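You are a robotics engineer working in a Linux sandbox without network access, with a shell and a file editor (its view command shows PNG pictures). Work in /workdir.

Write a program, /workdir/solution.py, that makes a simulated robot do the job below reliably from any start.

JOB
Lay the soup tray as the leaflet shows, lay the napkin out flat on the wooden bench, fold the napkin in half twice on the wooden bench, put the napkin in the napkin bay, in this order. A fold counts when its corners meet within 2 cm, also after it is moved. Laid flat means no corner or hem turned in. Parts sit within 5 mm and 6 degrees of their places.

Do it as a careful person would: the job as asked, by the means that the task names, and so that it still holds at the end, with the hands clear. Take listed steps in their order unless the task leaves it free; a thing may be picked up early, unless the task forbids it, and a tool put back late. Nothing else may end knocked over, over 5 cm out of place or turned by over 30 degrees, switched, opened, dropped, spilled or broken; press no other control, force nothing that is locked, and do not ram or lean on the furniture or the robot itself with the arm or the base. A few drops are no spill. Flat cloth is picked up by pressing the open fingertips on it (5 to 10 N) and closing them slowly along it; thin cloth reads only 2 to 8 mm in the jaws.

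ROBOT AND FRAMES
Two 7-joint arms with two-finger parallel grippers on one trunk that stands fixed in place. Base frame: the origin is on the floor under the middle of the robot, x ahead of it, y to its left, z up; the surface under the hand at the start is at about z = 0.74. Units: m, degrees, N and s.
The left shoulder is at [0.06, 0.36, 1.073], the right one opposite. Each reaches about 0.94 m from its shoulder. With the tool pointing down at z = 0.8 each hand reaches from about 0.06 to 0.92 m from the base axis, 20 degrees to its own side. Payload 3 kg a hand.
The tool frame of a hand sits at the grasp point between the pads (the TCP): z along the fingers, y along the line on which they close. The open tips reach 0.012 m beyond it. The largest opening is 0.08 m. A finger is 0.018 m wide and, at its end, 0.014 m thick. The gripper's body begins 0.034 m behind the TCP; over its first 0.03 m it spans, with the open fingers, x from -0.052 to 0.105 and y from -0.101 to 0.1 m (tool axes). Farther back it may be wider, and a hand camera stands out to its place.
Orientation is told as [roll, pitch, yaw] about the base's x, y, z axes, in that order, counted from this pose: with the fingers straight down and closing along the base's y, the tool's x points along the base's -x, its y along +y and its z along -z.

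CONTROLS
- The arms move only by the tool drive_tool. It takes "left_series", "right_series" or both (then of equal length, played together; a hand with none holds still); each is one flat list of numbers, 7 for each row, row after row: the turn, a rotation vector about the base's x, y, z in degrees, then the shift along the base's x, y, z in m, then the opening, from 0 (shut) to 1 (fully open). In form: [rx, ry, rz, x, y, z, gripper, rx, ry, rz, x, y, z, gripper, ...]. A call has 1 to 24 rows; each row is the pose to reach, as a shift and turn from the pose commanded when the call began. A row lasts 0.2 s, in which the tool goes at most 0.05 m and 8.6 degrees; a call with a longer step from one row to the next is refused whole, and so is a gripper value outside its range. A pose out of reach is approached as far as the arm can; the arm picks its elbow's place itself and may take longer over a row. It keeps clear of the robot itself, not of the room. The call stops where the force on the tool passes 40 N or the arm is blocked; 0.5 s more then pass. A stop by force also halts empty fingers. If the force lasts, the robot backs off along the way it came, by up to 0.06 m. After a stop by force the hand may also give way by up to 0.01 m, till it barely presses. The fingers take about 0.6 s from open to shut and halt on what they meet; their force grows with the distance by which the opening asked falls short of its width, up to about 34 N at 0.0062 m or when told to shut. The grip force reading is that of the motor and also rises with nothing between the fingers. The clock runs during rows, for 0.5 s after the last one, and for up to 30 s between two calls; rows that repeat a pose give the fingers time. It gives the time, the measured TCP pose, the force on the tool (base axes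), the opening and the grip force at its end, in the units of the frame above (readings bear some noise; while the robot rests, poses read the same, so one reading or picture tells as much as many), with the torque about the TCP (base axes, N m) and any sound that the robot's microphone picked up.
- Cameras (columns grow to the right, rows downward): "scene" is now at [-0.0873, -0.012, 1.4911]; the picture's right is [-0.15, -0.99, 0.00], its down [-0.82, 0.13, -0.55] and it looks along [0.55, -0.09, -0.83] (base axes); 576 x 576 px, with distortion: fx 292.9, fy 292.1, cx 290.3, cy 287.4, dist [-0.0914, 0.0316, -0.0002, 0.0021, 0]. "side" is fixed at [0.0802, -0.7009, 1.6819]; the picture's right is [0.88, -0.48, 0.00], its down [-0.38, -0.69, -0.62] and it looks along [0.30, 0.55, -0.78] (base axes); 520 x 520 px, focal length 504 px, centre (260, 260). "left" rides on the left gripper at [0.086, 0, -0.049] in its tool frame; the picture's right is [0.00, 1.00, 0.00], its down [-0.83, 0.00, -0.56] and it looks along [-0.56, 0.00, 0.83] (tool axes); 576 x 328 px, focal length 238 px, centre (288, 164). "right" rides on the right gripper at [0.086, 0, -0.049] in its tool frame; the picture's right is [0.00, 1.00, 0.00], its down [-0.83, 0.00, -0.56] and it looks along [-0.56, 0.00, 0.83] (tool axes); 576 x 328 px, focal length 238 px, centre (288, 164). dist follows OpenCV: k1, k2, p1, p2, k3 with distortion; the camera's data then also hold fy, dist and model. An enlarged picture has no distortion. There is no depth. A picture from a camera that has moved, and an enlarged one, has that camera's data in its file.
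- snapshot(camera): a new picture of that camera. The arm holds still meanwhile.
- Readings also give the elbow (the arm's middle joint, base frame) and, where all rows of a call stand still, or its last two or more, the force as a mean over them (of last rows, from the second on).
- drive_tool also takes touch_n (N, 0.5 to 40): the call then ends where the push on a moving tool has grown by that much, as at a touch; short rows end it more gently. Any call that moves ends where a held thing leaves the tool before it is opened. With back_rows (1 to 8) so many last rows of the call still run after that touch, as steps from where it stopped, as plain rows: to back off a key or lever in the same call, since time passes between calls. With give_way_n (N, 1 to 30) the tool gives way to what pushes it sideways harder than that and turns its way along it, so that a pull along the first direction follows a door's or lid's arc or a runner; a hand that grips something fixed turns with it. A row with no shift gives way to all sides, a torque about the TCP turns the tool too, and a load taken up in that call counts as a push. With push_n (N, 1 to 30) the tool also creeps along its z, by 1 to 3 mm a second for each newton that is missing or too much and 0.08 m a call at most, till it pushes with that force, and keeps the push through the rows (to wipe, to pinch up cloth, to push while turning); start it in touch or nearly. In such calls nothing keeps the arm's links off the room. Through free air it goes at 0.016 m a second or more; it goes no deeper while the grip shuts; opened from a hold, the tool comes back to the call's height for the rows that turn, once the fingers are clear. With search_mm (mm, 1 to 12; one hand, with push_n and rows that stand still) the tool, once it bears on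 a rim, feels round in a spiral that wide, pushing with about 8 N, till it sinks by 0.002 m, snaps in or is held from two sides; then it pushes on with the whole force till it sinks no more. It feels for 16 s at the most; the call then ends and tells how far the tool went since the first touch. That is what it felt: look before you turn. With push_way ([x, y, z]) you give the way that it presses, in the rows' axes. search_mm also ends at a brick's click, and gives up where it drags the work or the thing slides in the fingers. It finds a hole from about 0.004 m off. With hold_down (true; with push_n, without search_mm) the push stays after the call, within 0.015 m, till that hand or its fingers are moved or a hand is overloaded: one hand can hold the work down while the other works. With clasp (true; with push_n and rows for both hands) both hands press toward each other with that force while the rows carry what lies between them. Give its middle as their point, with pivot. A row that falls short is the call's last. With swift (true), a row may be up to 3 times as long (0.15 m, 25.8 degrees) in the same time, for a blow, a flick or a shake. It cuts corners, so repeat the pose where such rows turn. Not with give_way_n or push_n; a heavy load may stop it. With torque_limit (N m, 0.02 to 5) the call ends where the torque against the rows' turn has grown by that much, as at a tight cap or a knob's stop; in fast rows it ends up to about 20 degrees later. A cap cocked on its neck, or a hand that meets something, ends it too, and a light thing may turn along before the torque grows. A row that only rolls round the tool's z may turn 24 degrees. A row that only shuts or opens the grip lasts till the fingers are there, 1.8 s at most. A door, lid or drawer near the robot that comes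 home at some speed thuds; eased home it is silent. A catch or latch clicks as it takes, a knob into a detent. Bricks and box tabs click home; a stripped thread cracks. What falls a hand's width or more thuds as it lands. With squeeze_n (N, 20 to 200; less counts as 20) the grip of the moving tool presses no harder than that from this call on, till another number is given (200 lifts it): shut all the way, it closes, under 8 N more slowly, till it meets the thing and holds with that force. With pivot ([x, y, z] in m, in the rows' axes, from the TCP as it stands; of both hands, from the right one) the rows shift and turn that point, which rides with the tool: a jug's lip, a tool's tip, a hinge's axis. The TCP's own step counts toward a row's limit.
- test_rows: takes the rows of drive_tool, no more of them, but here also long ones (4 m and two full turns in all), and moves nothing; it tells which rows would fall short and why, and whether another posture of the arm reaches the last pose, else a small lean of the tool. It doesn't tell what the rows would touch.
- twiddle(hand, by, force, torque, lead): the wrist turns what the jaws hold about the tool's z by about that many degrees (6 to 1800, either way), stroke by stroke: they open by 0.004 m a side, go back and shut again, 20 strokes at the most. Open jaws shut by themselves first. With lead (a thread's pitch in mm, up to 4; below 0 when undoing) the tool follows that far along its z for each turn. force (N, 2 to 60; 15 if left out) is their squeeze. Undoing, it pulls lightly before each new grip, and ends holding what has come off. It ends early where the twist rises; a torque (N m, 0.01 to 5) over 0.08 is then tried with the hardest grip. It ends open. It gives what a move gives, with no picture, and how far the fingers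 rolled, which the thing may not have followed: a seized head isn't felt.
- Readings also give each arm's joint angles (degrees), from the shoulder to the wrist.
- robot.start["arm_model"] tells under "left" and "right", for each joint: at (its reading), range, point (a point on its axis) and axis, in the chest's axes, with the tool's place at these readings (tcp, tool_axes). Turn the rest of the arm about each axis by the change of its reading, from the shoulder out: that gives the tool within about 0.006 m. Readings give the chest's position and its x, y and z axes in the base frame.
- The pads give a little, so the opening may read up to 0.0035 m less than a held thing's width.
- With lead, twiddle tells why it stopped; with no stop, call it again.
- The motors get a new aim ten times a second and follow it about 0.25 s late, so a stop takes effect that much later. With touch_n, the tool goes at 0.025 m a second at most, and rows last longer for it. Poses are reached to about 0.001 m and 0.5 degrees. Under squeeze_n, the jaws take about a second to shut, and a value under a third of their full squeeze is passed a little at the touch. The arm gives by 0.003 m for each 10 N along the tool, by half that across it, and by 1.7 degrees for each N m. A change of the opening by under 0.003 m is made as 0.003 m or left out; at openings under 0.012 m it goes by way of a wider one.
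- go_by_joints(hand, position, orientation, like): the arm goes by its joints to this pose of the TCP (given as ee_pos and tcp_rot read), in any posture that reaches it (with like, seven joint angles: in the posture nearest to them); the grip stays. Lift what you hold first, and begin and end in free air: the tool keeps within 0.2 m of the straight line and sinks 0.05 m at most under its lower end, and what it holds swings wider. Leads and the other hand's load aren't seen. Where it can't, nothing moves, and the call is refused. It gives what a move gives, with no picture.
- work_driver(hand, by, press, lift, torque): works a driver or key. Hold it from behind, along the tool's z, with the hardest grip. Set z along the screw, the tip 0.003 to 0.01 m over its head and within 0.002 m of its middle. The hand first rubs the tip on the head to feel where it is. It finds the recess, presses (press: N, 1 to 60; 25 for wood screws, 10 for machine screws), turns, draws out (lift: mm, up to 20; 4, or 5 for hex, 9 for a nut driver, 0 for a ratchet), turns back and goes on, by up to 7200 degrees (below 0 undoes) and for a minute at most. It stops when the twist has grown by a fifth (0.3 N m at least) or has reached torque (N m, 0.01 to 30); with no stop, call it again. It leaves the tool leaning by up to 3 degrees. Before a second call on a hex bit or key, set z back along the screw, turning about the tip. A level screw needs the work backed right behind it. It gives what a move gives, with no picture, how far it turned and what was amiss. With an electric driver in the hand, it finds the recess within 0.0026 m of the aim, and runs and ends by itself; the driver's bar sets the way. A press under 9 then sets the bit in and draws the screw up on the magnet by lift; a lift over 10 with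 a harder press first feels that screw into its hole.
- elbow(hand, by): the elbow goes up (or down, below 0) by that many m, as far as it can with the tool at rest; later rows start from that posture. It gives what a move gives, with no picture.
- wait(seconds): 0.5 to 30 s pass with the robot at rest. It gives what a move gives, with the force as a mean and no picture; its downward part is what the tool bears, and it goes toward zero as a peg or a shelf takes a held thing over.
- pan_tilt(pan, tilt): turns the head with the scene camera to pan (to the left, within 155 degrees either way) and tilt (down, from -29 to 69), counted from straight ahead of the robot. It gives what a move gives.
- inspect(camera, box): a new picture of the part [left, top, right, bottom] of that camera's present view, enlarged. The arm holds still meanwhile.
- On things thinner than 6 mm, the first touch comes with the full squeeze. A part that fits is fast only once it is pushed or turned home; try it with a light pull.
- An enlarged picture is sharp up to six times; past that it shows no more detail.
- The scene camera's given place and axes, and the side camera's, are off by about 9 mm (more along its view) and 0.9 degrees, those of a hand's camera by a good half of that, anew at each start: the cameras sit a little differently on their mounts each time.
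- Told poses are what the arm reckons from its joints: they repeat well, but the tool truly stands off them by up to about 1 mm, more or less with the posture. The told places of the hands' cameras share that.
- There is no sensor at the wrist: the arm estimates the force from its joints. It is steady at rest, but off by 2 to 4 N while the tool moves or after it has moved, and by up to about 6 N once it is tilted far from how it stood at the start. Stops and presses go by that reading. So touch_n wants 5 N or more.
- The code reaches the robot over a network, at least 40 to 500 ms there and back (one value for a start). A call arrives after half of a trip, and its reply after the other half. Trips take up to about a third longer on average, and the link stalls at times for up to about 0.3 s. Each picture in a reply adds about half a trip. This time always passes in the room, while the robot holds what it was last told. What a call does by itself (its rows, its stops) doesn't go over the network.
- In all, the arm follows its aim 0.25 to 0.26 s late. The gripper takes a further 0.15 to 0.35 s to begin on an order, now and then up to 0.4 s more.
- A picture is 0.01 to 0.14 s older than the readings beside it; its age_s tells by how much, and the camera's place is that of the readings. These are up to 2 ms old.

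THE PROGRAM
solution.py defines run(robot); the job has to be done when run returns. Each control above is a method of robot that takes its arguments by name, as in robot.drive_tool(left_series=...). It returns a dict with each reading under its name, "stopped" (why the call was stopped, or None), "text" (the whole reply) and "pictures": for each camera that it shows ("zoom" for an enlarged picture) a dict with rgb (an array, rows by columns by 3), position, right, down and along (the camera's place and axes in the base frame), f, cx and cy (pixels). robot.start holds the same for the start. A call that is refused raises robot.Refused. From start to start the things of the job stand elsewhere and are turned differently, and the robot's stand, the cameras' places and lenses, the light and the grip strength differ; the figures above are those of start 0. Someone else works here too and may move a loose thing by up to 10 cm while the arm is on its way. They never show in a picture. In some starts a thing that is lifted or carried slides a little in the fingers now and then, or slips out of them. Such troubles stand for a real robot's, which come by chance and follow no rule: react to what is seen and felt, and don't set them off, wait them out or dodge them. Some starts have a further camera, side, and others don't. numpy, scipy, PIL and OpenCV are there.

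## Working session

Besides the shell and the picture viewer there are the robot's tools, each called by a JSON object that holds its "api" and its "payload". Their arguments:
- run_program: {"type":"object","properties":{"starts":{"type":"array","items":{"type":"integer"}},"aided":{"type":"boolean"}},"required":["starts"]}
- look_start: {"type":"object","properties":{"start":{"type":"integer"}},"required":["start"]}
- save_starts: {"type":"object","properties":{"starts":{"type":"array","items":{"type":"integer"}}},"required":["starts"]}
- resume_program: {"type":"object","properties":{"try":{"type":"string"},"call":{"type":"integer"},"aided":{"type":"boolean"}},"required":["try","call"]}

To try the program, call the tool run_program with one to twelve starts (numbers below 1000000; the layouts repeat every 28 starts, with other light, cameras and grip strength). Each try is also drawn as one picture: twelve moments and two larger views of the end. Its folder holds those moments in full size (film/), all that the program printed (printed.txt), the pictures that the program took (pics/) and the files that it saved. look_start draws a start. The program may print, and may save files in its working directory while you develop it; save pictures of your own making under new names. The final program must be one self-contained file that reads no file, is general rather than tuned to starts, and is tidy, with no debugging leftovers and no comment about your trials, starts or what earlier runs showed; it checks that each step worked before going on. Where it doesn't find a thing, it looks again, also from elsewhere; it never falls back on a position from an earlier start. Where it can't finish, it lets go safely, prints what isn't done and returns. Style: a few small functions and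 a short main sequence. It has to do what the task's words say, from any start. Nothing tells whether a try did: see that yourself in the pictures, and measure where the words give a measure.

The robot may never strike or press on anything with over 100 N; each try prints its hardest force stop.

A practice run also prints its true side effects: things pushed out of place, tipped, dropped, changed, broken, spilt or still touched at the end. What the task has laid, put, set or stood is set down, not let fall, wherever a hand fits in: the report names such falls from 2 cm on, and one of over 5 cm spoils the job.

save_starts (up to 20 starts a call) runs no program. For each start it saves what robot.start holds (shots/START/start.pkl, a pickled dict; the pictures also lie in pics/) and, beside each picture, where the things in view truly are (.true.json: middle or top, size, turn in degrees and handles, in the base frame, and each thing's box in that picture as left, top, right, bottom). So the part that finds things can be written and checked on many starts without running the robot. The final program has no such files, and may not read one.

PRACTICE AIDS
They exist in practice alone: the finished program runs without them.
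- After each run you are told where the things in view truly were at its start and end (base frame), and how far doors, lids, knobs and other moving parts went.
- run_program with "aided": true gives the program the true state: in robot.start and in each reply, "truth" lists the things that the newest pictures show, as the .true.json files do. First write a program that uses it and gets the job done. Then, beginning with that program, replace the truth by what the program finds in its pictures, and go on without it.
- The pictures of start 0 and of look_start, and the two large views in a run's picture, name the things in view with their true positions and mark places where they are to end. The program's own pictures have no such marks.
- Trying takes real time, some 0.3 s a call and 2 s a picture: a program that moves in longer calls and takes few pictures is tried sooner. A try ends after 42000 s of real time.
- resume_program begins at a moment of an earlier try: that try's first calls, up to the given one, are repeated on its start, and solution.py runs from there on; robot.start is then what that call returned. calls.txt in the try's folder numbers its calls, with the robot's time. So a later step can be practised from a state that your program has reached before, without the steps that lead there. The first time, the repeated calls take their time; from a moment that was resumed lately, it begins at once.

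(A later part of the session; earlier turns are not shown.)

```bash
cd /workdir && ls && ls part dev tools && wc -l part/*.py && cat part/80_folding.py
```

```text
__pycache__
build.py
dev
mk.sh
part
pics
runs
shots
solution.py
src
start0
tools
view
dev:
cl.py
cloth_run.py
hooks.py
lib.py
mounts.pkl
plan.py
plan2.py
prof.py
res.sh
room.py
sheets.py
sv.py
t1.py
t2.py
t3.py
t4.py
t5.py
t6.py
t7.py
t8.py
t9.py
trayfit.py
traymeasure.py
trayx.npy

part:
10_basics.py
20_views.py
25_arms.py
30_tray.py
40_ware.py
45_find.py
50_bench.py
60_laying.py
70_napkin.py
80_folding.py
90_main.py

tools:
data.py
ed.py
lg.sh
mont.py
sum.sh
truth.py
   63 part/10_basics.py
   98 part/20_views.py
  159 part/25_arms.py
  126 part/30_tray.py
   93 part/40_ware.py
  150 part/45_find.py
  232 part/50_bench.py
  215 part/60_laying.py
   78 part/70_napkin.py
  314 part/80_folding.py
   15 part/90_main.py
 1543 total


# ---------------------------------------------------------------- handling the napkin

LOW, LEAN = BENCH + 0.023, 15
STANDBY = (np.array([0.38, -0.18, 1.03]), tool(60))
KNOB = dict(inset=10, ends=0.035, inset1=0.014, grab=0.05, push=12)  # DEV


class Grip:
    """Both hands on a line from right to left, half a span from its middle, leaning apart and closing across it."""

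    def __init__(self, middle, line, half, lean=LEAN):
        self.middle, self.line, self.half, self.lean = np.asarray(middle), line, half, lean
        self.ends = middle + half * np.outer([1, -1], towards(line))
        self.poses = {hand: (at(end - side * 0.0056 * towards(line), LOW), tool(line + 90 + 90 * side, -lean))
                      for hand, side, end in zip(HANDS, (1, -1), self.ends)}

    def to(self, middle, line):
        return Grip(middle, line, self.half, self.lean)

    def __str__(self):  # DEV
        return _fmt((self.middle, self.line, self.half))  # DEV


def shifted(poses, xy, z):
    """The poses moved by this much, and leant as far as reach asks."""
    return {hand: eased(hand, position + at(xy, z), rotation) for hand, (position, rotation) in poses.items()}


def cleared(relief, poses):
    """The poses, raised together till the hands are clear of everything."""
    rise = max(relief.rise(hand_points(0.04) @ rotation.T + position)[1] for position, rotation in poses.values())
    return shifted(poses, (0, 0), max(rise + 0.004, 0))


def effort(relief, poses, opening=0.04):
    """The cost of pressing in these poses, by room, by reach and by how stiff an arm is close to its shoulder."""
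    cost = 0
    for hand, (position, rotation) in poses.items():
        strained = strain(hand, position, rotation)
        cost += relief.crowding(hand_points(opening) @ rotation.T + position) + 2 * strained ** 2 + 40 * max(strained - 0.9, 0)
        cost += 200 * max(0.355 - distance(position - 0.207 * rotation[:, 2], SHOULDER[hand]), 0)
    return cost


def is_free(bench, relief, points, margin):
    """Whether all these places are on the bare bench."""
    on_bench = (points[:, 0] > bench.front + margin) & (points[:, 1] < bench.left - margin)
    return on_bench.all() and relief.grown[(-1, *cells(points))].max() < BENCH + 0.005


def patch(middle, line, width, depth):
    """Places all over a rectangle that is so wide along line."""
    return on_tray([*middle, line], box((-width / 2, -depth / 2, 0), (width / 2, depth / 2, 0), 0.03))


def empty_hands(arms, hands):
    return [hand for hand in hands if arms.width(hand) < 0.0006]


def hover(bench, poses, opening):
    """Bring the hands over these poses, one after the other and each in its natural posture, and then down to them."""
    arms, middle = bench.arms, np.mean([position for position, _ in poses.values()], axis=0)
    for hand, (position, rotation) in poses.items():
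        above = eased(hand, position + 0.15 * UP + 0.05 * unit(position - middle), rotation)
        try:
            bench.travel(hand, *above, opening)
        except Unfinished:
            return False
        arms.repose(hand, *above)
    return not arms.go(shifted(poses, (0, 0), 0.04), poses, hold=1)


def grip_cloth(arms, hands):
    """Ease off the bench and shut the fingers. Returns the hands that are empty."""
    arms.go({hand: (arms.pose(hand)[0] + 0.001 * UP, None, 0.0) for hand in hands}, hold=2)
    weak = [hand for hand in hands if arms.state[hand + "_grip_force"] < 15 and not empty_hands(arms, [hand])]
    if weak:
        arms.go({hand: (arms.pose(hand)[0] + 0.002 * UP,) for hand in hands}, hold=3)
    return empty_hands(arms, hands)


def pinch(bench, poses, opening):
    """Press the open fingertips on the cloth and close them slowly along it. Tells whether every hand holds it."""
    arms, empty = bench.arms, list(poses)
    if not hover(bench, poses, opening):
        return False
    for wider in (min(opening + 0.014, FULLY_OPEN), None):
        arms.go({hand: () for hand in empty}, {hand: (None, None, 0.008) for hand in empty}, rows=6, push_n=6)
        empty = grip_cloth(arms, empty)
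        if not empty or not wider:
            return not empty
        note("pinch again", empty)  # DEV
        arms.go({hand: poses[hand] for hand in empty}, {hand: (None, None, wider) for hand in empty}, rows=2, hold=1)


def drape(bench, poses, way, length):
    """Lower the hanging cloth on a slope that ends at these poses, so that it comes to lie behind the hands.

    Tells whether they still held it at the end.
    """
    arms, relief, back = bench.arms, bench.relief(), -towards(way)
    arms.go(shifted(poses, (length + 0.02) * back, length + 0.012), hold=2)
    note_cloth(arms, "hang")  # DEV
    slope = [((s * (length - 0.015) + 0.02) * back, s * (length - 0.025) + 0.005) for s in (0.75, 0.5, 0.25, 0)]
    arms.go(*(cleared(relief, shifted(poses, *step)) for step in slope + [((0, 0), -0.001)]), hold=1)
    note_cloth(arms, "laid")  # DEV
    return not empty_hands(arms, poses)


def release(bench, hands, opening=0.03):
    """Open the fingers, draw them up, and take the right hand out of the way."""
    arms = bench.arms
    poses = {hand: arms.pose(hand) for hand in hands}
    arms.go({hand: (position + 0.002 * UP, None, opening) for hand, (position, _) in poses.items()}, rows=3)
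    arms.go({hand: (position + 0.06 * UP - 0.02 * rotation[:, 2],) for hand, (position, rotation) in poses.items()}, rows=3)
    note_cloth(arms, "released")  # DEV
    if "right" in hands:
        bench.travel("right", *STANDBY)


def carry(bench, start, end, way, length, floor=0.0):
    """Lift the cloth that both hands hold, swing it round, and lay it out along way with the hands ending at end."""
    arms, height, goal = bench.arms, length + 0.03, end.middle - (length + 0.02) * towards(way)
    arms.go(shifted(start.poses, (0, 0), 0.05), shifted(start.poses, (0, 0), height + 0.125 * (floor > 0)), step=0.035)
    shares = np.linspace(0, 1, int(abs(end.line - start.line) / 15) + 2)[1:]
    grips = [start.to(start.middle + s * (goal - start.middle), start.line + s * (end.line - start.line)) for s in shares]
    arms.go(*(shifted(grip.poses, (0, 0), height + 0.125 * (floor > 0)) for grip in grips), step=0.04)
    return drape(bench, shifted(end.poses, (0, 0), floor), way, length)


def lay_by_two(bench, start, opening, end, way, length):
    """Pinch the cloth with both hands and lay it out anew. Tells whether they held it throughout."""
    done = pinch(bench, start.poses, opening)
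    note_cloth(bench.arms, "pinched")  # DEV
    done = done and carry(bench, start, end, way, length)
    release(bench, HANDS)
    return done


# ---------------------------------------------------------------- spreading the napkin

def plan_square(bench):
    """The middle of the place where the napkin is spread, and the line along its near side."""
    def cost(place):
        middle, line = place
        if not is_free(bench, relief, patch(middle, line, SIDE + 0.02, SIDE + 0.02), 0.025):
            return np.inf
        ahead = towards(line - 90)
        return sum(weight * effort(relief, Grip(middle + d * ahead, line, 0.12).poses) for weight, d in ((1, -0.14), (1, 0), (0.3, 0.13)))

    relief = bench.relief()
    places = itertools.product(bench.front + np.arange(0.19, 0.35, 0.02), bench.left - np.arange(0.19, 0.41, 0.02), range(90, 65, -6))
    return min(((np.array([x, y]), line) for x, y, line in places), key=cost)


def is_flat(sheet):
    sides = np.linalg.norm(np.diff(sheet.corners(90)[[0, 1, 2, 3, 0]], axis=0), axis=1) if sheet.share > 0.9 else [0]
    gaps = np.linalg.norm(sheet.corners(90)[:, None] - sheet.outline, axis=2).min(1) if sheet.share > 0.9 else [1]
    note("flat?", sheet.share, np.array(sides), np.array(gaps), sheet.hems().mean())  # DEV
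    return sheet.share > 0.95 and min(sides) > 0.96 * SIDE and max(gaps) < 0.013 and sheet.hems().mean() > 0.75


def choose_grip(bench, sheet, tried):
    """Two places for the hands, not tried lately: far apart on one hem if possible, else at the two ends of the cloth.

    Returns the grip, the length of the hem (0 if none) and the side of the grip's line, +90 or -90, on which the cloth lies.
    """
    relief, outline, count = bench.relief(), sheet.outline, len(sheet.outline)
    first, steps = (index.ravel() for index in np.mgrid[0:count:2, 40:count // 2 + 1:2])
    chords = np.linalg.norm(outline[(first + steps) % count] - outline[first], axis=1)
    sums = np.cumsum(np.tile(np.maximum(sheet.hems(), 0.65 * sheet.grain()), 2))
    straight = (0.004 * steps < 1.03 * chords) & (chords < 1.04 * SIDE)
    hem = straight * ramp((sums[first + steps] - sums[first]) / steps, 0.35, 0.95)
    for k in np.argsort(-chords * (1 + 3 * hem))[:2500]:
        edge, inset = hem[k] > 0.25, int(np.clip((steps[k] - 36) / 2, 2, KNOB["inset"]))
        a, b = outline[(first[k] + np.array([inset, steps[k] - inset] if edge else [0, steps[k]])) % count]
        a, b = (a, b) + (0.02 * unit(b - a)[::-1] * [-1, 1] if edge else KNOB["ends"] * unit(b - a) * [[1], [-1]])
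        grip = Grip((a + b) / 2, (heading(b - a) + 20) % 180 - 20, distance(a, b) / 2)
        if not (0 < grip.line < 135 and grip.half > 0.07) or any(abs(grip.ends - ends).max() < 0.025 for ends in tried):
            continue
        if sheet.sample(sheet.mask, grip.ends).all() and is_free(bench, relief, grip.ends, 0.03) and effort(relief, grip.poses) < 8:
            return grip, chords[k] * edge, 90 * np.sign(towards(grip.line) @ (b - a))
    return None, 0, 0


def lay_by_one(bench, sheet, square, tried):
    """Pinch the cloth near its edge with the left hand and draw it out along the square's diagonal."""
    arms, relief, way = bench.arms, bench.relief(), square[1] + 145
    places = [xy for xy in (sheet.outline + KNOB["ends"] * sheet.inward)[::6]
              if sheet.sample(sheet.mask, xy + 0.012 * towards(np.arange(0, 360, 60)).T).all()
              and xy[0] > bench.front + 0.03 and xy[1] < bench.left - 0.03 and all(abs(xy - ends).max() > 0.025 for ends in tried)]
    grips = [{"left": (at(xy, LOW + 0.008 * bench.is_on_tray(xy)), tool(yaw, pitch))}
             for xy in places or [sheet.middle] for yaw in (-120, -60, 0) for pitch in (0, -15, 15)]
    poses = min(grips, key=lambda poses: effort(relief, poses) - 10 * distance(poses["left"][0], sheet.middle))
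    note("by one", poses["left"][0], effort(relief, poses))  # DEV
    if pinch(bench, poses, 0.04):
        arms.go(shifted(poses, (0, 0), 0.1), shifted(poses, 0.3 * (square[0] - poses["left"][0][:2]), 0.4))
        drape(bench, {"left": (at(square[0] + 0.17 * towards(way), LOW + 0.005), tool(way - 270))}, way, 0.37)
    release(bench, ["left"], 0.05)
    return [poses["left"][0][:2]]


def spread(bench, square, near):
    """Lay the napkin out again and again, each time by a longer stretch of hem, till it lies flat."""
    (middle, line), tried = square, []
    for _ in range(16):
        sheet = look_at_napkin(bench, near)
        if is_flat(sheet):
            return sheet
        grip, hem, side = choose_grip(bench, sheet, tried)
        note("grip", grip, hem, side)  # DEV
        if grip is None:
            tried = tried[-2:] + lay_by_one(bench, sheet, square, tried)
        else:
            way = line - (side if hem > 0.9 * SIDE else 90 if hem else -90)
            end = grip.to(middle + 0.135 * towards(way), line)
            lay_by_two(bench, grip, 0.03 if hem else 0.05, end, way, 0.29 if hem else 0.26)
            tried = tried[-2:] + [grip.ends] + [end.ends] * (hem < 0.9 * SIDE)
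        near = middle
        if _D["sim"] > 700: break  # DEV
    raise Unfinished("the napkin could not be laid flat")


# ---------------------------------------------------------------- folding the napkin

def second_grip(spine, line, width):
    """The grip across the middle of a strip whose spine lies there along line."""
    return Grip(spine + 0.067 * towards(line + 90), line + 90, 0.068)


def plan_strip(bench):
    """The middle of the spine of the once folded napkin, and the line along it."""
    def cost(place):
        spine, line = place
        if not is_free(bench, relief, patch(spine + 0.075 * towards(line + 90), line, SIDE + 0.02, SIDE / 2 + 0.03), 0.025):
            return np.inf
        grips = Grip(spine, line, 0.135, 5), second_grip(spine, line, SIDE / 2), second_grip(spine + 0.07 * towards(line), line, SIDE / 2)
        return sum(effort(relief, grip.poses, FULLY_OPEN) for grip in grips) + abs(line - 12) / 30

    relief = bench.relief()
    places = itertools.product(bench.front + np.arange(0.19, 0.32, 0.02), bench.left - np.arange(0.25, 0.47, 0.02), range(0, 25, 6))
    return min(((np.array([x, y]), line) for x, y, line in places), key=cost)


def fold_once(bench, sheet, strip):
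    """Pinch up the flat napkin along its middle line, so that both halves hang evenly, and lay it down as a strip."""
    corners, (spine, line) = sheet.corners(80), strip
    right, left = (corners[0] + corners[3]) / 2, (corners[1] + corners[2]) / 2
    grip = Grip((right + left) / 2, heading(left - right), distance(left, right) / 2 - KNOB["inset1"], 5)
    note("fold 1", grip, effort(bench.relief(), grip.poses))  # DEV
    if not lay_by_two(bench, grip, 0.038, grip.to(spine + 0.012 * towards(line + 90), line), line - 90, 0.14):
        return None
    return look_at_napkin(bench, spine + 0.075 * towards(line + 90), 0.36)


def fold_again(bench, sheet, line):
    """The same across the strip, with the fingers wide open so that they gather both layers."""
    corners = sheet.corners(line)
    spine, edge = corners[:2].mean(0), corners[2:].mean(0)
    grip = second_grip(spine, heading(edge - spine) - 90, distance(edge, spine))
    way = grip.line - 90
    note("fold 2", grip, effort(bench.relief(), grip.poses, FULLY_OPEN))  # DEV
    if not lay_by_two(bench, grip, 0.076, grip.to(grip.middle + 0.07 * towards(way), grip.line), way, 0.125):
        return None
    return look_at_napkin(bench, grip.middle, 0.26)


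def scoop(bench, grip):
    """Take all layers at the spine: one finger of each hand presses on the cloth and stays, the other sweeps in from beyond."""
    def poses(opening, sunk):
        tip = min(np.arcsin(0.002 / (opening + 0.014)), np.radians(4))
        shift = at((opening / 2 + 0.012 * np.sin(tip)) * towards(grip.line - 90), (opening / 2 + 0.014) * np.sin(tip))
        return {hand: (position + shift + sunk[hand], turn(at(towards(grip.line), 0), np.degrees(tip)) @ rotation, opening)
                for hand, (position, rotation) in grip.poses.items()}

    arms, wide = bench.arms, KNOB["grab"] + 0.012
    above = poses(wide, dict.fromkeys(HANDS, 0))
    if not hover(bench, {hand: pose[:2] for hand, pose in above.items()}, wide):
        return False
    arms.go({hand: () for hand in HANDS}, rows=6, push_n=6)
    sunk = {hand: arms.pose(hand)[0] - above[hand][0] for hand in HANDS}
    note_cloth(arms, "touched")  # DEV
    arms.go(*(poses(opening, sunk) for opening in np.linspace(wide, 0.012, 9)), rows=2, push_n=KNOB["push"])
    return not grip_cloth(arms, HANDS)


def plan_bay(bench, grip):
    """Where the hands end, and the way that they go, to lay the folded napkin into the bay."""
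    def cost(option):
        end, way = option
        rises = [cleared(relief, poses)["left"][0][2] - poses["left"][0][2]
                 for poses in (shifted(end.poses, -back * towards(way), 0.006 + 0.8 * back) for back in (0, 0.04, 0.08))]
        return 300 * max(rises) + effort(relief, shifted(end.poses, (0, 0), 0.15)) + abs(end.line - 90) / 100

    relief, bay = bench.relief(), on_tray(bench.tray, BAY)
    options = [(grip.to(bay + 0.033 * towards(way), line), way) for way in bench.tray[2] + np.arange(0, 360, 90)
               for line in (way + 110 + np.array([0, 180])) % 360 - 20 if line < 200]
    note("bay", [(str(option[0]), option[1], cost(option)) for option in options])  # DEV
    return min(options, key=cost)


def put_in_bay(bench, sheet, line):
    """Carry the folded napkin by its spine and lay it into the bay."""
    corners = sheet.corners(line + 90)
    line = heading(corners[1] - corners[0])
    grip = Grip(corners[:2].mean(0) + KNOB["grab"] * towards(line + 90), line, 0.068)
    note("fold 3", grip, effort(bench.relief(), grip.poses))  # DEV
    held = scoop(bench, grip)
    note_cloth(bench.arms, "scooped")  # DEV
    held = held and carry(bench, grip, *plan_bay(bench, grip), 0.155 - KNOB["grab"] + 0.005, FLOOR - BENCH)
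    release(bench, HANDS, 0.04)
    return look_at_napkin(bench, on_tray(bench.tray, BAY), 0.26) if held else None
```

```bash
cd /workdir && cat part/70_napkin.py && cat dev/cloth_run.py && cat dev/hooks.py && cat build.py
```

```text
# ---------------------------------------------------------------- seeing the napkin

SIDE, PIXEL = 0.30, 0.001


class Sheet:
    """The napkin as seen from straight above. Its outline runs anticlockwise, in steps of 4 mm."""

    def __init__(self, view, middle, z):
        self.view, self.corner = view, np.asarray(middle[:2]) - 0.4
        tint, free = (ground(view, image, z, self.corner, (800, 800), PIXEL) for image in (view.tint, view.free))
        self.white = ramp(tint[..., 0], 0.8, 0.2).astype(np.float32)
        red = cv2.morphologyEx(np.uint8((tint[..., 0] > 0.4) & (tint[..., 1] < 0.05)) & free, cv2.MORPH_OPEN, np.ones((3, 3)))
        cloth = (tint[..., 0] - 2 * tint[..., 1] > 0.36) & cv2.dilate(red, disc(0.014)) & free
        cloth = cv2.morphologyEx(cloth, cv2.MORPH_CLOSE, disc(0.014))
        rim = max(cv2.findContours(cloth, cv2.RETR_EXTERNAL, cv2.CHAIN_APPROX_NONE)[0], key=cv2.contourArea, default=np.zeros((1, 1, 2), int))
        self.mask = cv2.fillPoly(np.zeros_like(cloth), [rim], 1)
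        self.share = self.mask.sum() * (PIXEL / SIDE) ** 2
        self.whole = not (cv2.dilate(self.mask, disc(0.008)) > free).any()
        rim = gaussian_filter1d(self.corner + PIXEL * rim[:, 0, ::-1], 2.5, axis=0, mode="wrap")
        run = np.r_[0, np.cumsum(np.linalg.norm(np.diff(rim, axis=0), axis=1))]
        self.outline = np.array([np.interp(np.arange(0, run[-1] + 1e-6, 0.004), run, rim[:, k]) for k in (0, 1)]).T
        self.inward = unit(np.roll(self.outline, -2, 0) - np.roll(self.outline, 2, 0))[:, ::-1] * [-1, 1]
        self.middle = (self.outline.min(0) + self.outline.max(0)) / 2

    def sample(self, image, xy):
        return map_coordinates(image, np.moveaxis((xy - self.corner) / PIXEL, -1, 0), order=1)

    def hems(self):
        """How much each place of the outline is a hem: red at first, with a white line running along behind."""
        depths = np.arange(0.008, 0.043, 0.002)
        inward = unit(gaussian_filter1d(self.inward, 2, axis=0, mode="wrap"))
        across = self.sample(self.white * self.mask, self.outline[:, None] + depths[:, None] * inward[:, None])
        across = uniform_filter1d(across, 10, axis=0, mode="wrap")
        return ramp(across[:, depths > 0.024].max(1) - across[:, depths < 0.021].max(1), 0.2, 0.5)

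    def grain(self):
        """How much each place of the outline runs along the lines of the pattern."""
        dx, dy = np.gradient(cv2.GaussianBlur(self.white, (0, 0), 2)) * cv2.erode(self.mask, disc(0.012))
        size, bearing = np.hypot(dx, dy), 4 * np.arctan2(dy, dx)
        total, cos, sin = (self.sample(cv2.GaussianBlur(size * part, (0, 0), 12), self.outline + 0.02 * self.inward)
                           for part in (1, np.cos(bearing), np.sin(bearing)))
        bearing = 4 * np.arctan2(*gaussian_filter1d(self.inward, 3, axis=0, mode="wrap").T[::-1])
        return ramp((cos * np.cos(bearing) + sin * np.sin(bearing)) / (total + 1e-6), 0.1, 0.5)

    def corners(self, line):
        """The corners of the quadrangle that fits the outline, anticlockwise; the first side runs about along line."""
        slope = -cv2.minAreaRect(np.float32(self.outline * [1000, -1000]))[2]
        slope += 90 * round((line - slope) / 90)
        lines = []
        for a in slope + np.arange(0, 360, 90):
            along, depth = (self.outline @ np.array([towards(a), towards(a + 90)]).T).T
            along, depth = ramp(along, along.min(), along.max()), ramp(depth, depth.min(), depth.max())
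            side = self.outline[(abs(along - 0.5) < 0.36) & (depth < 0.4)]
            dx, dy, x, y = cv2.fitLine(np.float32(side * 1000), cv2.DIST_HUBER, 2, 0.01, 0.01)[:, 0]
            lines.append(np.cross([x / 1000, y / 1000, 1], [dx, dy, 0]))
        crossings = np.cross(np.roll(lines, 1, axis=0), lines)
        return crossings[:, :2] / crossings[:, 2:]


def look_at_napkin(bench, xy, span=0.42):
    """The napkin as the left camera shows it from above, sought from this place on."""
    for place in (xy, (0.75, bench.left - 0.2), (0.45, bench.left - 0.22), bench.tray, (0.8, bench.left - 0.25)):
        for _ in range(3):
            slant = np.clip((place[0] - 0.55) * 120, 0, 30)
            view = bench.view("left", np.add(place[:2], (0.1 * span, 0)), span, 0, slant)
            sheet = Sheet(view.without(bench.pieces), place, FLOOR if bench.is_on_tray(place) else BENCH + 0.001)
            note_sheet(sheet)  # DEV
            if sheet.share < 0.06:
                break
            if sheet.whole and distance(sheet.middle, place) < 0.12:
                return sheet
            place, span = sheet.middle, span + 0.03
        else:
            return sheet
    raise Unfinished("the napkin was not found")
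def setup(robot):
    _D['watch']=True
    bench=Bench(Arms(robot))
    bench.rest("right"); bench.find_tray("left"); bench.find_edges(); bench.rest("left")
    bench.find_tray("right"); bench.find_leaflet(); bench.travel("right",*STANDBY)
    for step in LAYING: bench.pieces.append(place_of(bench,step))
    _pickle.dump(dict(tray=bench.tray,leaflet=bench.leaflet,front=bench.front,left=bench.left,mount=bench.arms.mount,wood=bench.arms.wood),open('bench.pkl','wb'))
    return bench
def run(robot):
    bench=setup(robot)
    square,strip=plan_square(bench),plan_strip(bench); note('plans',square,strip)
    try:
        sheet=spread(bench,square,(0.78,bench.left-0.2))
        sheet=fold_once(bench,sheet,strip)
        sheet=sheet and fold_again(bench,sheet,strip[1])
        sheet=sheet and put_in_bay(bench,sheet,strip[1])
    except Unfinished as trouble: note('UNFINISHED',trouble)


# ---- dev hooks
import time as _time, pickle as _pickle, os as _os
np.set_printoptions(suppress=True, precision=4, linewidth=200)
_KIND={'straw bowl stand':'stand','clay soup bowl':'bowl','soup bowl lid':'lid','sauce dish':'dish','cork coaster':'coaster','red clay tumbler':'tumbler','salt shaker':'shaker'}
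_D={'log':None,'truth':[],'n':0,'t0':_time.time(),'sim':0,'calls':0}
def _fmt(x):
    if isinstance(x,(float,np.floating)): return '%.4g'%x
    if isinstance(x,(tuple,list)): return '('+' '.join(_fmt(y) for y in x)+')'
    if isinstance(x,np.ndarray): return '['+' '.join(_fmt(y) for y in np.round(x.astype(float),4).ravel())+']'
    return str(x)
def note(*a):
    line=' '.join(_fmt(x) for x in a)
    if _os.environ.get('OFFLINE'):
        if _os.environ['OFFLINE']=='1': print(line)
        return
    if _D['log'] is None: _D['log']=open('log.txt','a')
    _D['log'].write(line+'\n'); _D['log'].flush()
def note_move(arms,path,origin,options):
    s=arms.state; _D['sim']=s['time_s']
    note('  go t=%.1f r=%d'%(s['time_s'],_time.time()-_D['t0']),s['stopped'] or '',options or '',*[(h[0],np.array(s[h+'_ee_pos']),np.array(s[h+'_tcp_rot']),'err',round(1000*np.linalg.norm(s[h+'_ee_pos']-origin[h][0]),1),np.array(s[h+'_contact_force']),s[h+'_gripper_width'],s[h+'_grip_force']) for h in path])
def note_view(arms,hand,reply,view):
    _D['n']+=1; _D['truth']=reply.get('truth') or []
    note('  view',_D['n'],hand,np.array(arms.state[hand+'_joint angles']))
    pic=dict(view.picture); pic['rgb']=cv2.imencode('.png',pic['rgb'])[1]
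    pic.update(tcp=arms.pose(hand),width=arms.width(hand),mount=arms.mount[hand],wood=arms.wood[hand],truth=_D['truth'],hand=hand)
    _pickle.dump(pic,open('view%03d.pkl'%_D['n'],'wb'))
def _true(piece):
    T=[t for t in _D['truth'] if _KIND.get(t['name'])==piece.kind]
    if not T: return ''
    t=min(T,key=lambda t:distance(t['centre'],piece.middle))
    return 'true err %s tilt %s'%(_fmt(((piece.middle-t['centre'])*1000).round(1)),t['tilt'])
def note_piece(tag,piece,before=None):
    note(' ',tag,piece.kind,piece.middle,'tilt %.1f m %.2f c %.2f'%(piece.tilt(),piece.match,getattr(piece,'colour',-1)),'' if before is None else ('moved',((piece.middle-before.middle)*1000).round(1)),_true(piece))
def note_tray(tag,tray,quality,mount=None):
    T=[t for t in _D['truth'] if t['name']=='soup tray']
    note(' ',tag,tray,'q %.2f'%quality,'' if mount is None else np.r_[np.degrees(mount[:3]),mount[3:]*1000].round(2),T and (T[0]['centre'],T[0]['yaw']))
def note_leaflet(L):
    T=[t for t in _D['truth'] if 'leaflet' in t['name']]
    note('  leaflet',L,T and L-np.r_[T[0]['centre'][:2]-.0965*towards(T[0]['yaw']+90),T[0]['yaw']+90])
def note_held(arms,held,seen):
    s=seen.within(*arms.pose('right')); T=[t for t in _D['truth'] if _KIND.get(t['name'])==held.kind]
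    p,R=arms.pose('right')
    tr=T and ((min((np.array(t['centre']) for t in T),key=lambda c:distance(c,seen.middle))-p)@R-held.middle)*1000
    note('  held',held.kind,'seen-model',((s.middle-held.middle)*1000).round(1),'turn %.1f m %.2f'%(angle(s.axis,held.axis),seen.match),'true-model',tr if len(T)==0 else tr.round(1))
def _nap():
    T=[t for t in _D['truth'] if t['name']=='napkin']
    if not T: return 'napkin unseen'
    K=np.array(T[0]['own_corners']); _D['K']=K
    d=[int(round(1000*np.linalg.norm(K[i]-K[j]))) for i,j in ((0,1),(1,2),(2,3),(3,0),(0,2),(1,3))]
    return 'NAP open %.2f top %.3f d %s K %s'%(T[0]['lies_open'],T[0]['top_z'],d,(K*1000).round().astype(int).tolist())
def note_sheet(sheet):
    note(' sheet v%d share %.3f whole %d'%(_D['n'],sheet.share,sheet.whole),sheet.middle,_nap())
def note_cloth(arms,tag):
    if not _D.get('watch'): return note(' ',tag,[arms.width(h) for h in HANDS])
    r=arms.robot.snapshot(camera='scene'); _D['truth']=r.get('truth') or []
    note(' ',tag,[arms.width(h) for h in HANDS],_nap())
"""python build.py [final] [extra.py]: join part/*.py into solution.py"""
import glob,sys
src=''.join(open(f).read() for f in sorted(glob.glob('/workdir/part/*.py')))
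if 'final' in sys.argv: src=''.join(l for l in src.splitlines(True) if not l.rstrip().endswith('# DEV'))
else:
    src+=open('/workdir/dev/hooks.py').read()
    for f in sys.argv[1:]: src+='\n\n'+open(f).read()
compile(src,'solution.py','exec'); open('/workdir/solution.py','w').write(src); print(len(src.splitlines()),'lines')
```

```bash
cd /workdir && cat part/10_basics.py part/20_views.py part/25_arms.py
```

```text
"""Lay the soup tray, then spread the napkin, fold it twice and put it in the napkin bay."""
import copy
import itertools

import cv2
import numpy as np
from scipy.ndimage import gaussian_filter1d, map_coordinates, uniform_filter1d
from scipy.optimize import least_squares
from scipy.spatial.transform import Rotation as Rot

BENCH = 0.74
UP = np.array([0.0, 0.0, 1.0])
DOWN = np.diag([-1.0, 1.0, -1.0])
HANDS = ("left", "right")


class Unfinished(Exception):
    """A step that could not be done."""


# ---------------------------------------------------------------- geometry

def unit(v):
    return v / (np.linalg.norm(v, axis=-1, keepdims=True) + 1e-12)


def at(xy, z):
    return np.array([xy[0], xy[1], z])


def heading(v):
    return np.degrees(np.arctan2(v[1], v[0]))


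def towards(degrees):
    return np.array([np.cos(np.radians(degrees)), np.sin(np.radians(degrees))])


def turn(axis, degrees):
    return Rot.from_rotvec(unit(np.asarray(axis, float)) * degrees, degrees=True).as_matrix()


def angle(a, b):
    return np.degrees(np.arccos(np.clip(unit(a) @ unit(b), -1, 1)))


def swing(a, b):
    """The smallest rotation that takes direction a to direction b."""
    axis = np.cross(a, b)
    return turn(axis if np.linalg.norm(axis) > 1e-9 else np.cross(a, [0.6, 0.8, 0.01]), angle(a, b))


def tool(yaw, pitch=0.0):
    """Fingers down, the camera towards yaw + 180; pitch raises the camera's side."""
    return turn(UP, yaw) @ turn([0, 1, 0], pitch) @ DOWN


def distance(a, b):
    return np.linalg.norm(np.subtract(a[:2], b[:2]))


def ramp(values, low, high):
    return np.clip((values - low) / (high - low), 0, 1)


# ---------------------------------------------------------------- pictures

class View:
    """A picture and its camera; mount is the camera's offset (turn, shift) in its own axes.

    tint holds log(red / green) and log(green / blue) less those of the bench's wood, light the log brightness.
    """

    def __init__(self, picture, mount=np.zeros(6), wood=(0.22, 0.35)):
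        self.picture = picture
        self.rgb = picture["rgb"].astype(np.float32)
        self.smooth = cv2.GaussianBlur(self.rgb, (0, 0), 0.7)
        self.told = Rot.from_matrix([picture[k] for k in ("right", "down", "along")]).as_matrix()
        self.free = np.ones(self.rgb.shape[:2], np.uint8)
        logs = np.log(cv2.GaussianBlur(self.rgb, (0, 0), 1.0) + 6)
        self.tint = logs[..., :2] - logs[..., 1:] - wood
        self.light = logs.mean(2) - np.percentile(logs.mean(2), 70)
        self.remount(mount)

    def remount(self, mount):
        self.eye = self.picture["position"] + mount[3:] @ self.told
        self.axes = Rot.from_rotvec(-mount[:3]).as_matrix() @ self.told

    def project(self, points):
        q = (points - self.eye) @ self.axes.T
        return q[..., :2] / np.maximum(q[..., 2:], 1e-3) * self.picture["f"] + [self.picture["cx"], self.picture["cy"]]

    def sample(self, image, pixels):
        """The image's values at these pixels, zero outside the picture."""
        flat = (pixels - 0.5).astype(np.float32).reshape(-1, pixels.shape[-2] if pixels.ndim > 2 else 1, 2)
        return cv2.remap(image, flat, None, cv2.INTER_LINEAR).reshape(pixels.shape[:-1] + image.shape[2:])

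    def sees(self, points):
        return self.sample(self.free, self.project(points)) > 0

    def cover(self, points, grow=0):
        """The pixels within the points' hull, grown by so many pixels."""
        mask = np.zeros_like(self.free)
        points = points[(points - self.eye) @ self.axes[2] > 0.015]
        if len(points):
            hull = cv2.convexHull(np.int32(np.clip(self.project(points), -4000, 4000)))
            cv2.fillConvexPoly(mask, hull, 1)
            if grow:
                cv2.polylines(mask, [hull], True, 1, 2 * grow)
        return mask

    def without(self, pieces):
        """The same view with these pieces masked out."""
        view = copy.copy(self)
        for piece in pieces:
            view.free = view.free & ~self.cover(piece.skin(), 2)
        return view

    def scale(self, points):
        """Pixels for each metre at these points."""
        return self.picture["f"] / np.maximum((points - self.eye) @ self.axes[2], 0.02)


class Edges:
    """Where a model's edges show in a view, sought along their normals within reach (m)."""

    def __init__(self, view, points, tangents, outward, reach, contrast):
        pixels = view.project(points)
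        along = unit(view.project(points + 1e-4 * tangents) - pixels)
        normal = along[:, ::-1] * [1, -1]
        normal *= np.sign(((view.project(points + 1e-4 * outward) - pixels) * normal).sum(1) + 1e-12)[:, None]
        span = max(1.5, reach * np.median(view.scale(points)))
        steps = np.linspace(-span, span, 2 * int(min(3 * span, 24)) + 1)
        line = pixels[:, None] + steps[:, None] * normal[:, None]
        gap = max(0.8, span / 12) * normal[:, None]
        step = contrast(view.sample(view.smooth, line - gap), view.sample(view.smooth, line + gap))
        best = np.clip((step * (1 - 0.4 * (steps / span) ** 2)).argmax(1), 1, len(steps) - 2)
        before, peak, after = (step[np.arange(len(best)), best + k] for k in (-1, 0, 1))
        summit = np.clip((after - before) / (2 * np.maximum(2 * peak - before - after, 1e-6)), -1, 1)
        self.view, self.normal = view, normal
        self.found = pixels + (steps[best] + summit * (steps[1] - steps[0]))[:, None] * normal
        self.shown = view.sample(view.free, line[:, [0, -1]]).all(1)
        self.weight = np.clip(peak, 0, 1) * self.shown

    def misses(self, points):
        """How far, in pixels, the points lie from the edges that were found."""
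        return ((self.view.project(points) - self.found) * self.normal).sum(1)


def darker_inside(inner, outer):
    return (outer - inner).sum(-1) / 45


def much_darker_inside(inner, outer):
    return np.log((outer.sum(-1) + 25) / (inner.sum(-1) + 25)) / 0.3


def any_change(inner, outer):
    change = np.log((outer + 50) / (inner + 50))
    light = change.mean(-1, keepdims=True)
    return np.sqrt((light[..., 0] / 0.1) ** 2 + (((change - light) / 0.04) ** 2).sum(-1))


# ---------------------------------------------------------------- the arms

SHOULDER = {"left": np.array([0.06, 0.36, 1.073]), "right": np.array([0.06, -0.36, 1.073])}
LENS, SIGHT = np.array([0.086, 0.0, -0.049]), unit(np.array([-0.56, 0.0, 0.83]))
FULLY_OPEN = 0.08


def box(low, high, pitch=0.012):
    return np.array(list(itertools.product(*(np.linspace(a, b, int((b - a) / pitch) + 2) for a, b in zip(low, high)))))


BODY = np.vstack([box((-0.021, -0.102, -0.036), (0.021, 0.102, -0.035)), box((-0.02, -0.1, -0.105), (0.02, 0.1, -0.06), 0.04),
                  box((-0.053, -0.017, -0.08), (-0.03, 0.017, -0.035), 0.02), box((0.07, -0.016, -0.07), (0.104, 0.016, -0.042), 0.02),
                  box((-0.045, -0.045, -0.15), (0.045, 0.045, -0.11), 0.05), box((-0.08, -0.08, -0.24), (0.08, 0.08, -0.17), 0.08)])
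FINGER = np.vstack([box((-0.009, 0, -0.008), (0.009, 0.014, 0.012), 0.007), box((-0.01, 0.008, -0.035), (0.01, 0.026, -0.024), 0.01)])


def fingers(opening):
    return [(FINGER + [0, opening / 2, 0]) * [1, side, 1] for side in (-1, 1)]


def hand_points(opening):
    return np.vstack([BODY, *fingers(opening)])


def yaw_and_lean(hand, position, rotation):
    """The tool's yaw, taken within the range of the arm's last joint, that range's middle, and the tool's lean."""
    lean = swing(-UP, rotation[:, 2])
    middle = heading(position - 0.2 * rotation[:, 2] - SHOULDER[hand]) + (45 if hand == "right" else -45)
    yaw = middle + (heading(-(lean.T @ rotation)[:, 0]) - middle + 180) % 360 - 180
    return yaw, middle, Rot.from_matrix(lean).as_rotvec()


def stretch(hand, position, rotation):
    """How near the elbow is to fully bent or fully straight: 0 is easy, from 1 on the pose is out of reach."""
    wrist = position - 0.207 * rotation[:, 2] - SHOULDER[hand]
    along = wrist @ rotation[:, 2]
    span = np.hypot(along, np.linalg.norm(wrist - along * rotation[:, 2]) - 0.088)
    return max(0, (0.29 - span) / 0.06, (span - 0.64) / 0.065)


def strain(hand, position, rotation):
    """The same for the elbow and the last joint together."""
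    yaw, middle, _ = yaw_and_lean(hand, position, rotation)
    return max(stretch(hand, position, rotation), (abs(yaw - middle) - 100) / 45)


def eased(hand, position, rotation):
    """The pose, leant towards or away from the shoulder as far as it takes to bring it well within reach."""
    across = np.cross(UP, position - SHOULDER[hand])
    for lean in sorted(range(-40, 41, 2), key=abs):
        if stretch(hand, position, turn(across, lean) @ rotation) < 0.75:
            return position, turn(across, lean) @ rotation
    return position, rotation


def between(hand, start, end, shares):
    """Poses on the way from start to end, turning the way round that the last joint allows."""
    (yaw0, _, lean0), (yaw1, _, lean1) = yaw_and_lean(hand, *start[:2]), yaw_and_lean(hand, *end[:2])
    return [(start[0] + s * (end[0] - start[0]),
             Rot.from_rotvec(lean0 + s * (lean1 - lean0)).as_matrix() @ tool(yaw0 + s * (yaw1 - yaw0))) for s in shares]


def viewpoint(target, span, yaw, slant):
    """The tool's pose from which its camera looks at target, slant degrees off straight down."""
    rotation = tool(yaw, 34 - slant)
    return target - rotation @ (span * SIGHT + LENS), rotation


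class Arms:
    """The robot, its latest readings and what has been learnt of its hand cameras."""

    def __init__(self, robot):
        self.robot, self.state = robot, dict(robot.start)
        self.opening = {hand: FULLY_OPEN for hand in HANDS}
        self.mount = {hand: np.zeros(6) for hand in HANDS}
        self.wood = {hand: np.array([0.22, 0.35]) for hand in HANDS}

    def pose(self, hand):
        rotation = Rot.from_euler("xyz", self.state[hand + "_tcp_rot"], degrees=True).as_matrix() @ DOWN
        return np.array(self.state[hand + "_ee_pos"]), rotation

    def width(self, hand):
        return self.state[hand + "_gripper_width"]

    def path(self, goals, step, rows):
        """Rows of (position, rotation, opening) for each hand; None in a goal keeps what was before."""
        now = {hand: (*self.pose(hand), self.opening[hand]) for hand in goals[0]}
        path = {hand: [] for hand in now}
        for goal in goals:
            ends = {hand: tuple(a if b is None else b for a, b in itertools.zip_longest(now[hand], goal[hand])) for hand in now}
            count = rows
            for hand in now:
                sweep = [Rot.from_matrix(r) for _, r in between(hand, now[hand], ends[hand], np.linspace(0, 1, 7))]
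                degrees = 6 * max(np.degrees((a.inv() * b).magnitude()) for a, b in zip(sweep, sweep[1:]))
                count = max(count, int(degrees / 8) + 1, int(np.linalg.norm(ends[hand][0] - now[hand][0]) / step) + 1)
            shares = np.arange(1, count + 1) / count
            for hand in now:
                openings = now[hand][2] + shares * (ends[hand][2] - now[hand][2])
                path[hand] += [(*p, o) for p, o in zip(between(hand, now[hand], ends[hand], shares), openings)]
            now = ends
        return path

    def go(self, *goals, step=0.045, rows=1, hold=0, **options):
        """Drive through the goals, each {hand: (position, rotation, opening)}. Returns why it stopped, or None."""
        path = {hand: way + way[-1:] * hold for hand, way in self.path(goals, step, rows).items()}
        origin = {hand: self.pose(hand) for hand in path}
        for first in range(0, len(next(iter(path.values()))), 24):
            series = {}
            for hand, way in path.items():
                part, (position, rotation) = way[first:first + 24], origin[hand]
                series[hand + "_series"] = [float(v) for p, r, opening in part for v in (
                    *Rot.from_matrix(r @ rotation.T).as_rotvec(degrees=True), *(p - position), np.clip(opening / FULLY_OPEN, 0, 1))]
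                origin[hand], self.opening[hand] = part[-1][:2], part[-1][2]
            self.state.update(self.robot.drive_tool(**series, **options))
            note_move(self, path, origin, options)  # DEV
            if self.state["stopped"]:
                return self.state["stopped"]
            if "push_n" not in options and not all(self.is_at(hand, *origin[hand]) for hand in path):
                return "fell short"
        return None

    def shut(self, hands):
        """Shut the fingers till they grip with their full force."""
        for _ in range(4):
            if not self.go({hand: (None, None, 0.0) for hand in hands}, hold=2) and all(
                    self.state[hand + "_grip_force"] > 15 for hand in hands):
                return

    def is_at(self, hand, position, rotation):
        here, turned = self.pose(hand)
        return np.linalg.norm(here - position) < 0.008 and Rot.from_matrix(turned @ rotation.T).magnitude() < 0.06

    def repose(self, hand, position, rotation):
        """Go by the joints, through free air, into the arm's natural posture for this pose."""
        yaw, middle, _ = yaw_and_lean(hand, position, rotation)
        side = 1 if hand == "right" else -1
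        like = [side * (middle - side * 45), 10, 0, 125, 0, 45, side * (middle - yaw) - 45]
        try:
            self.state.update(self.robot.go_by_joints(
                hand=hand, position=position.tolist(), like=[float(joint) for joint in like],
                orientation=Rot.from_matrix(rotation @ DOWN).as_euler("xyz", degrees=True).tolist()))
            note("repose", hand, position, self.state[hand + "_joint angles"])  # DEV
        except self.robot.Refused:
            note("repose refused", hand, position)  # DEV
            return False
        return self.is_at(hand, position, rotation)

    def look(self, hand, part=None):
        """A picture by this hand's camera, or an enlarged part of one, with its own fingers masked out."""
        reply = self.robot.snapshot(camera=hand) if part is None else self.robot.inspect(camera=hand, box=part)
        view = View(reply["pictures"][hand if part is None else "zoom"], self.mount[hand], self.wood[hand])
        position, rotation = self.pose(hand)
        for finger in fingers(self.width(hand)):
            view.free &= ~view.cover(finger @ rotation.T + position, 7)
        note_view(self, hand, reply, view)  # DEV
        return view
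```

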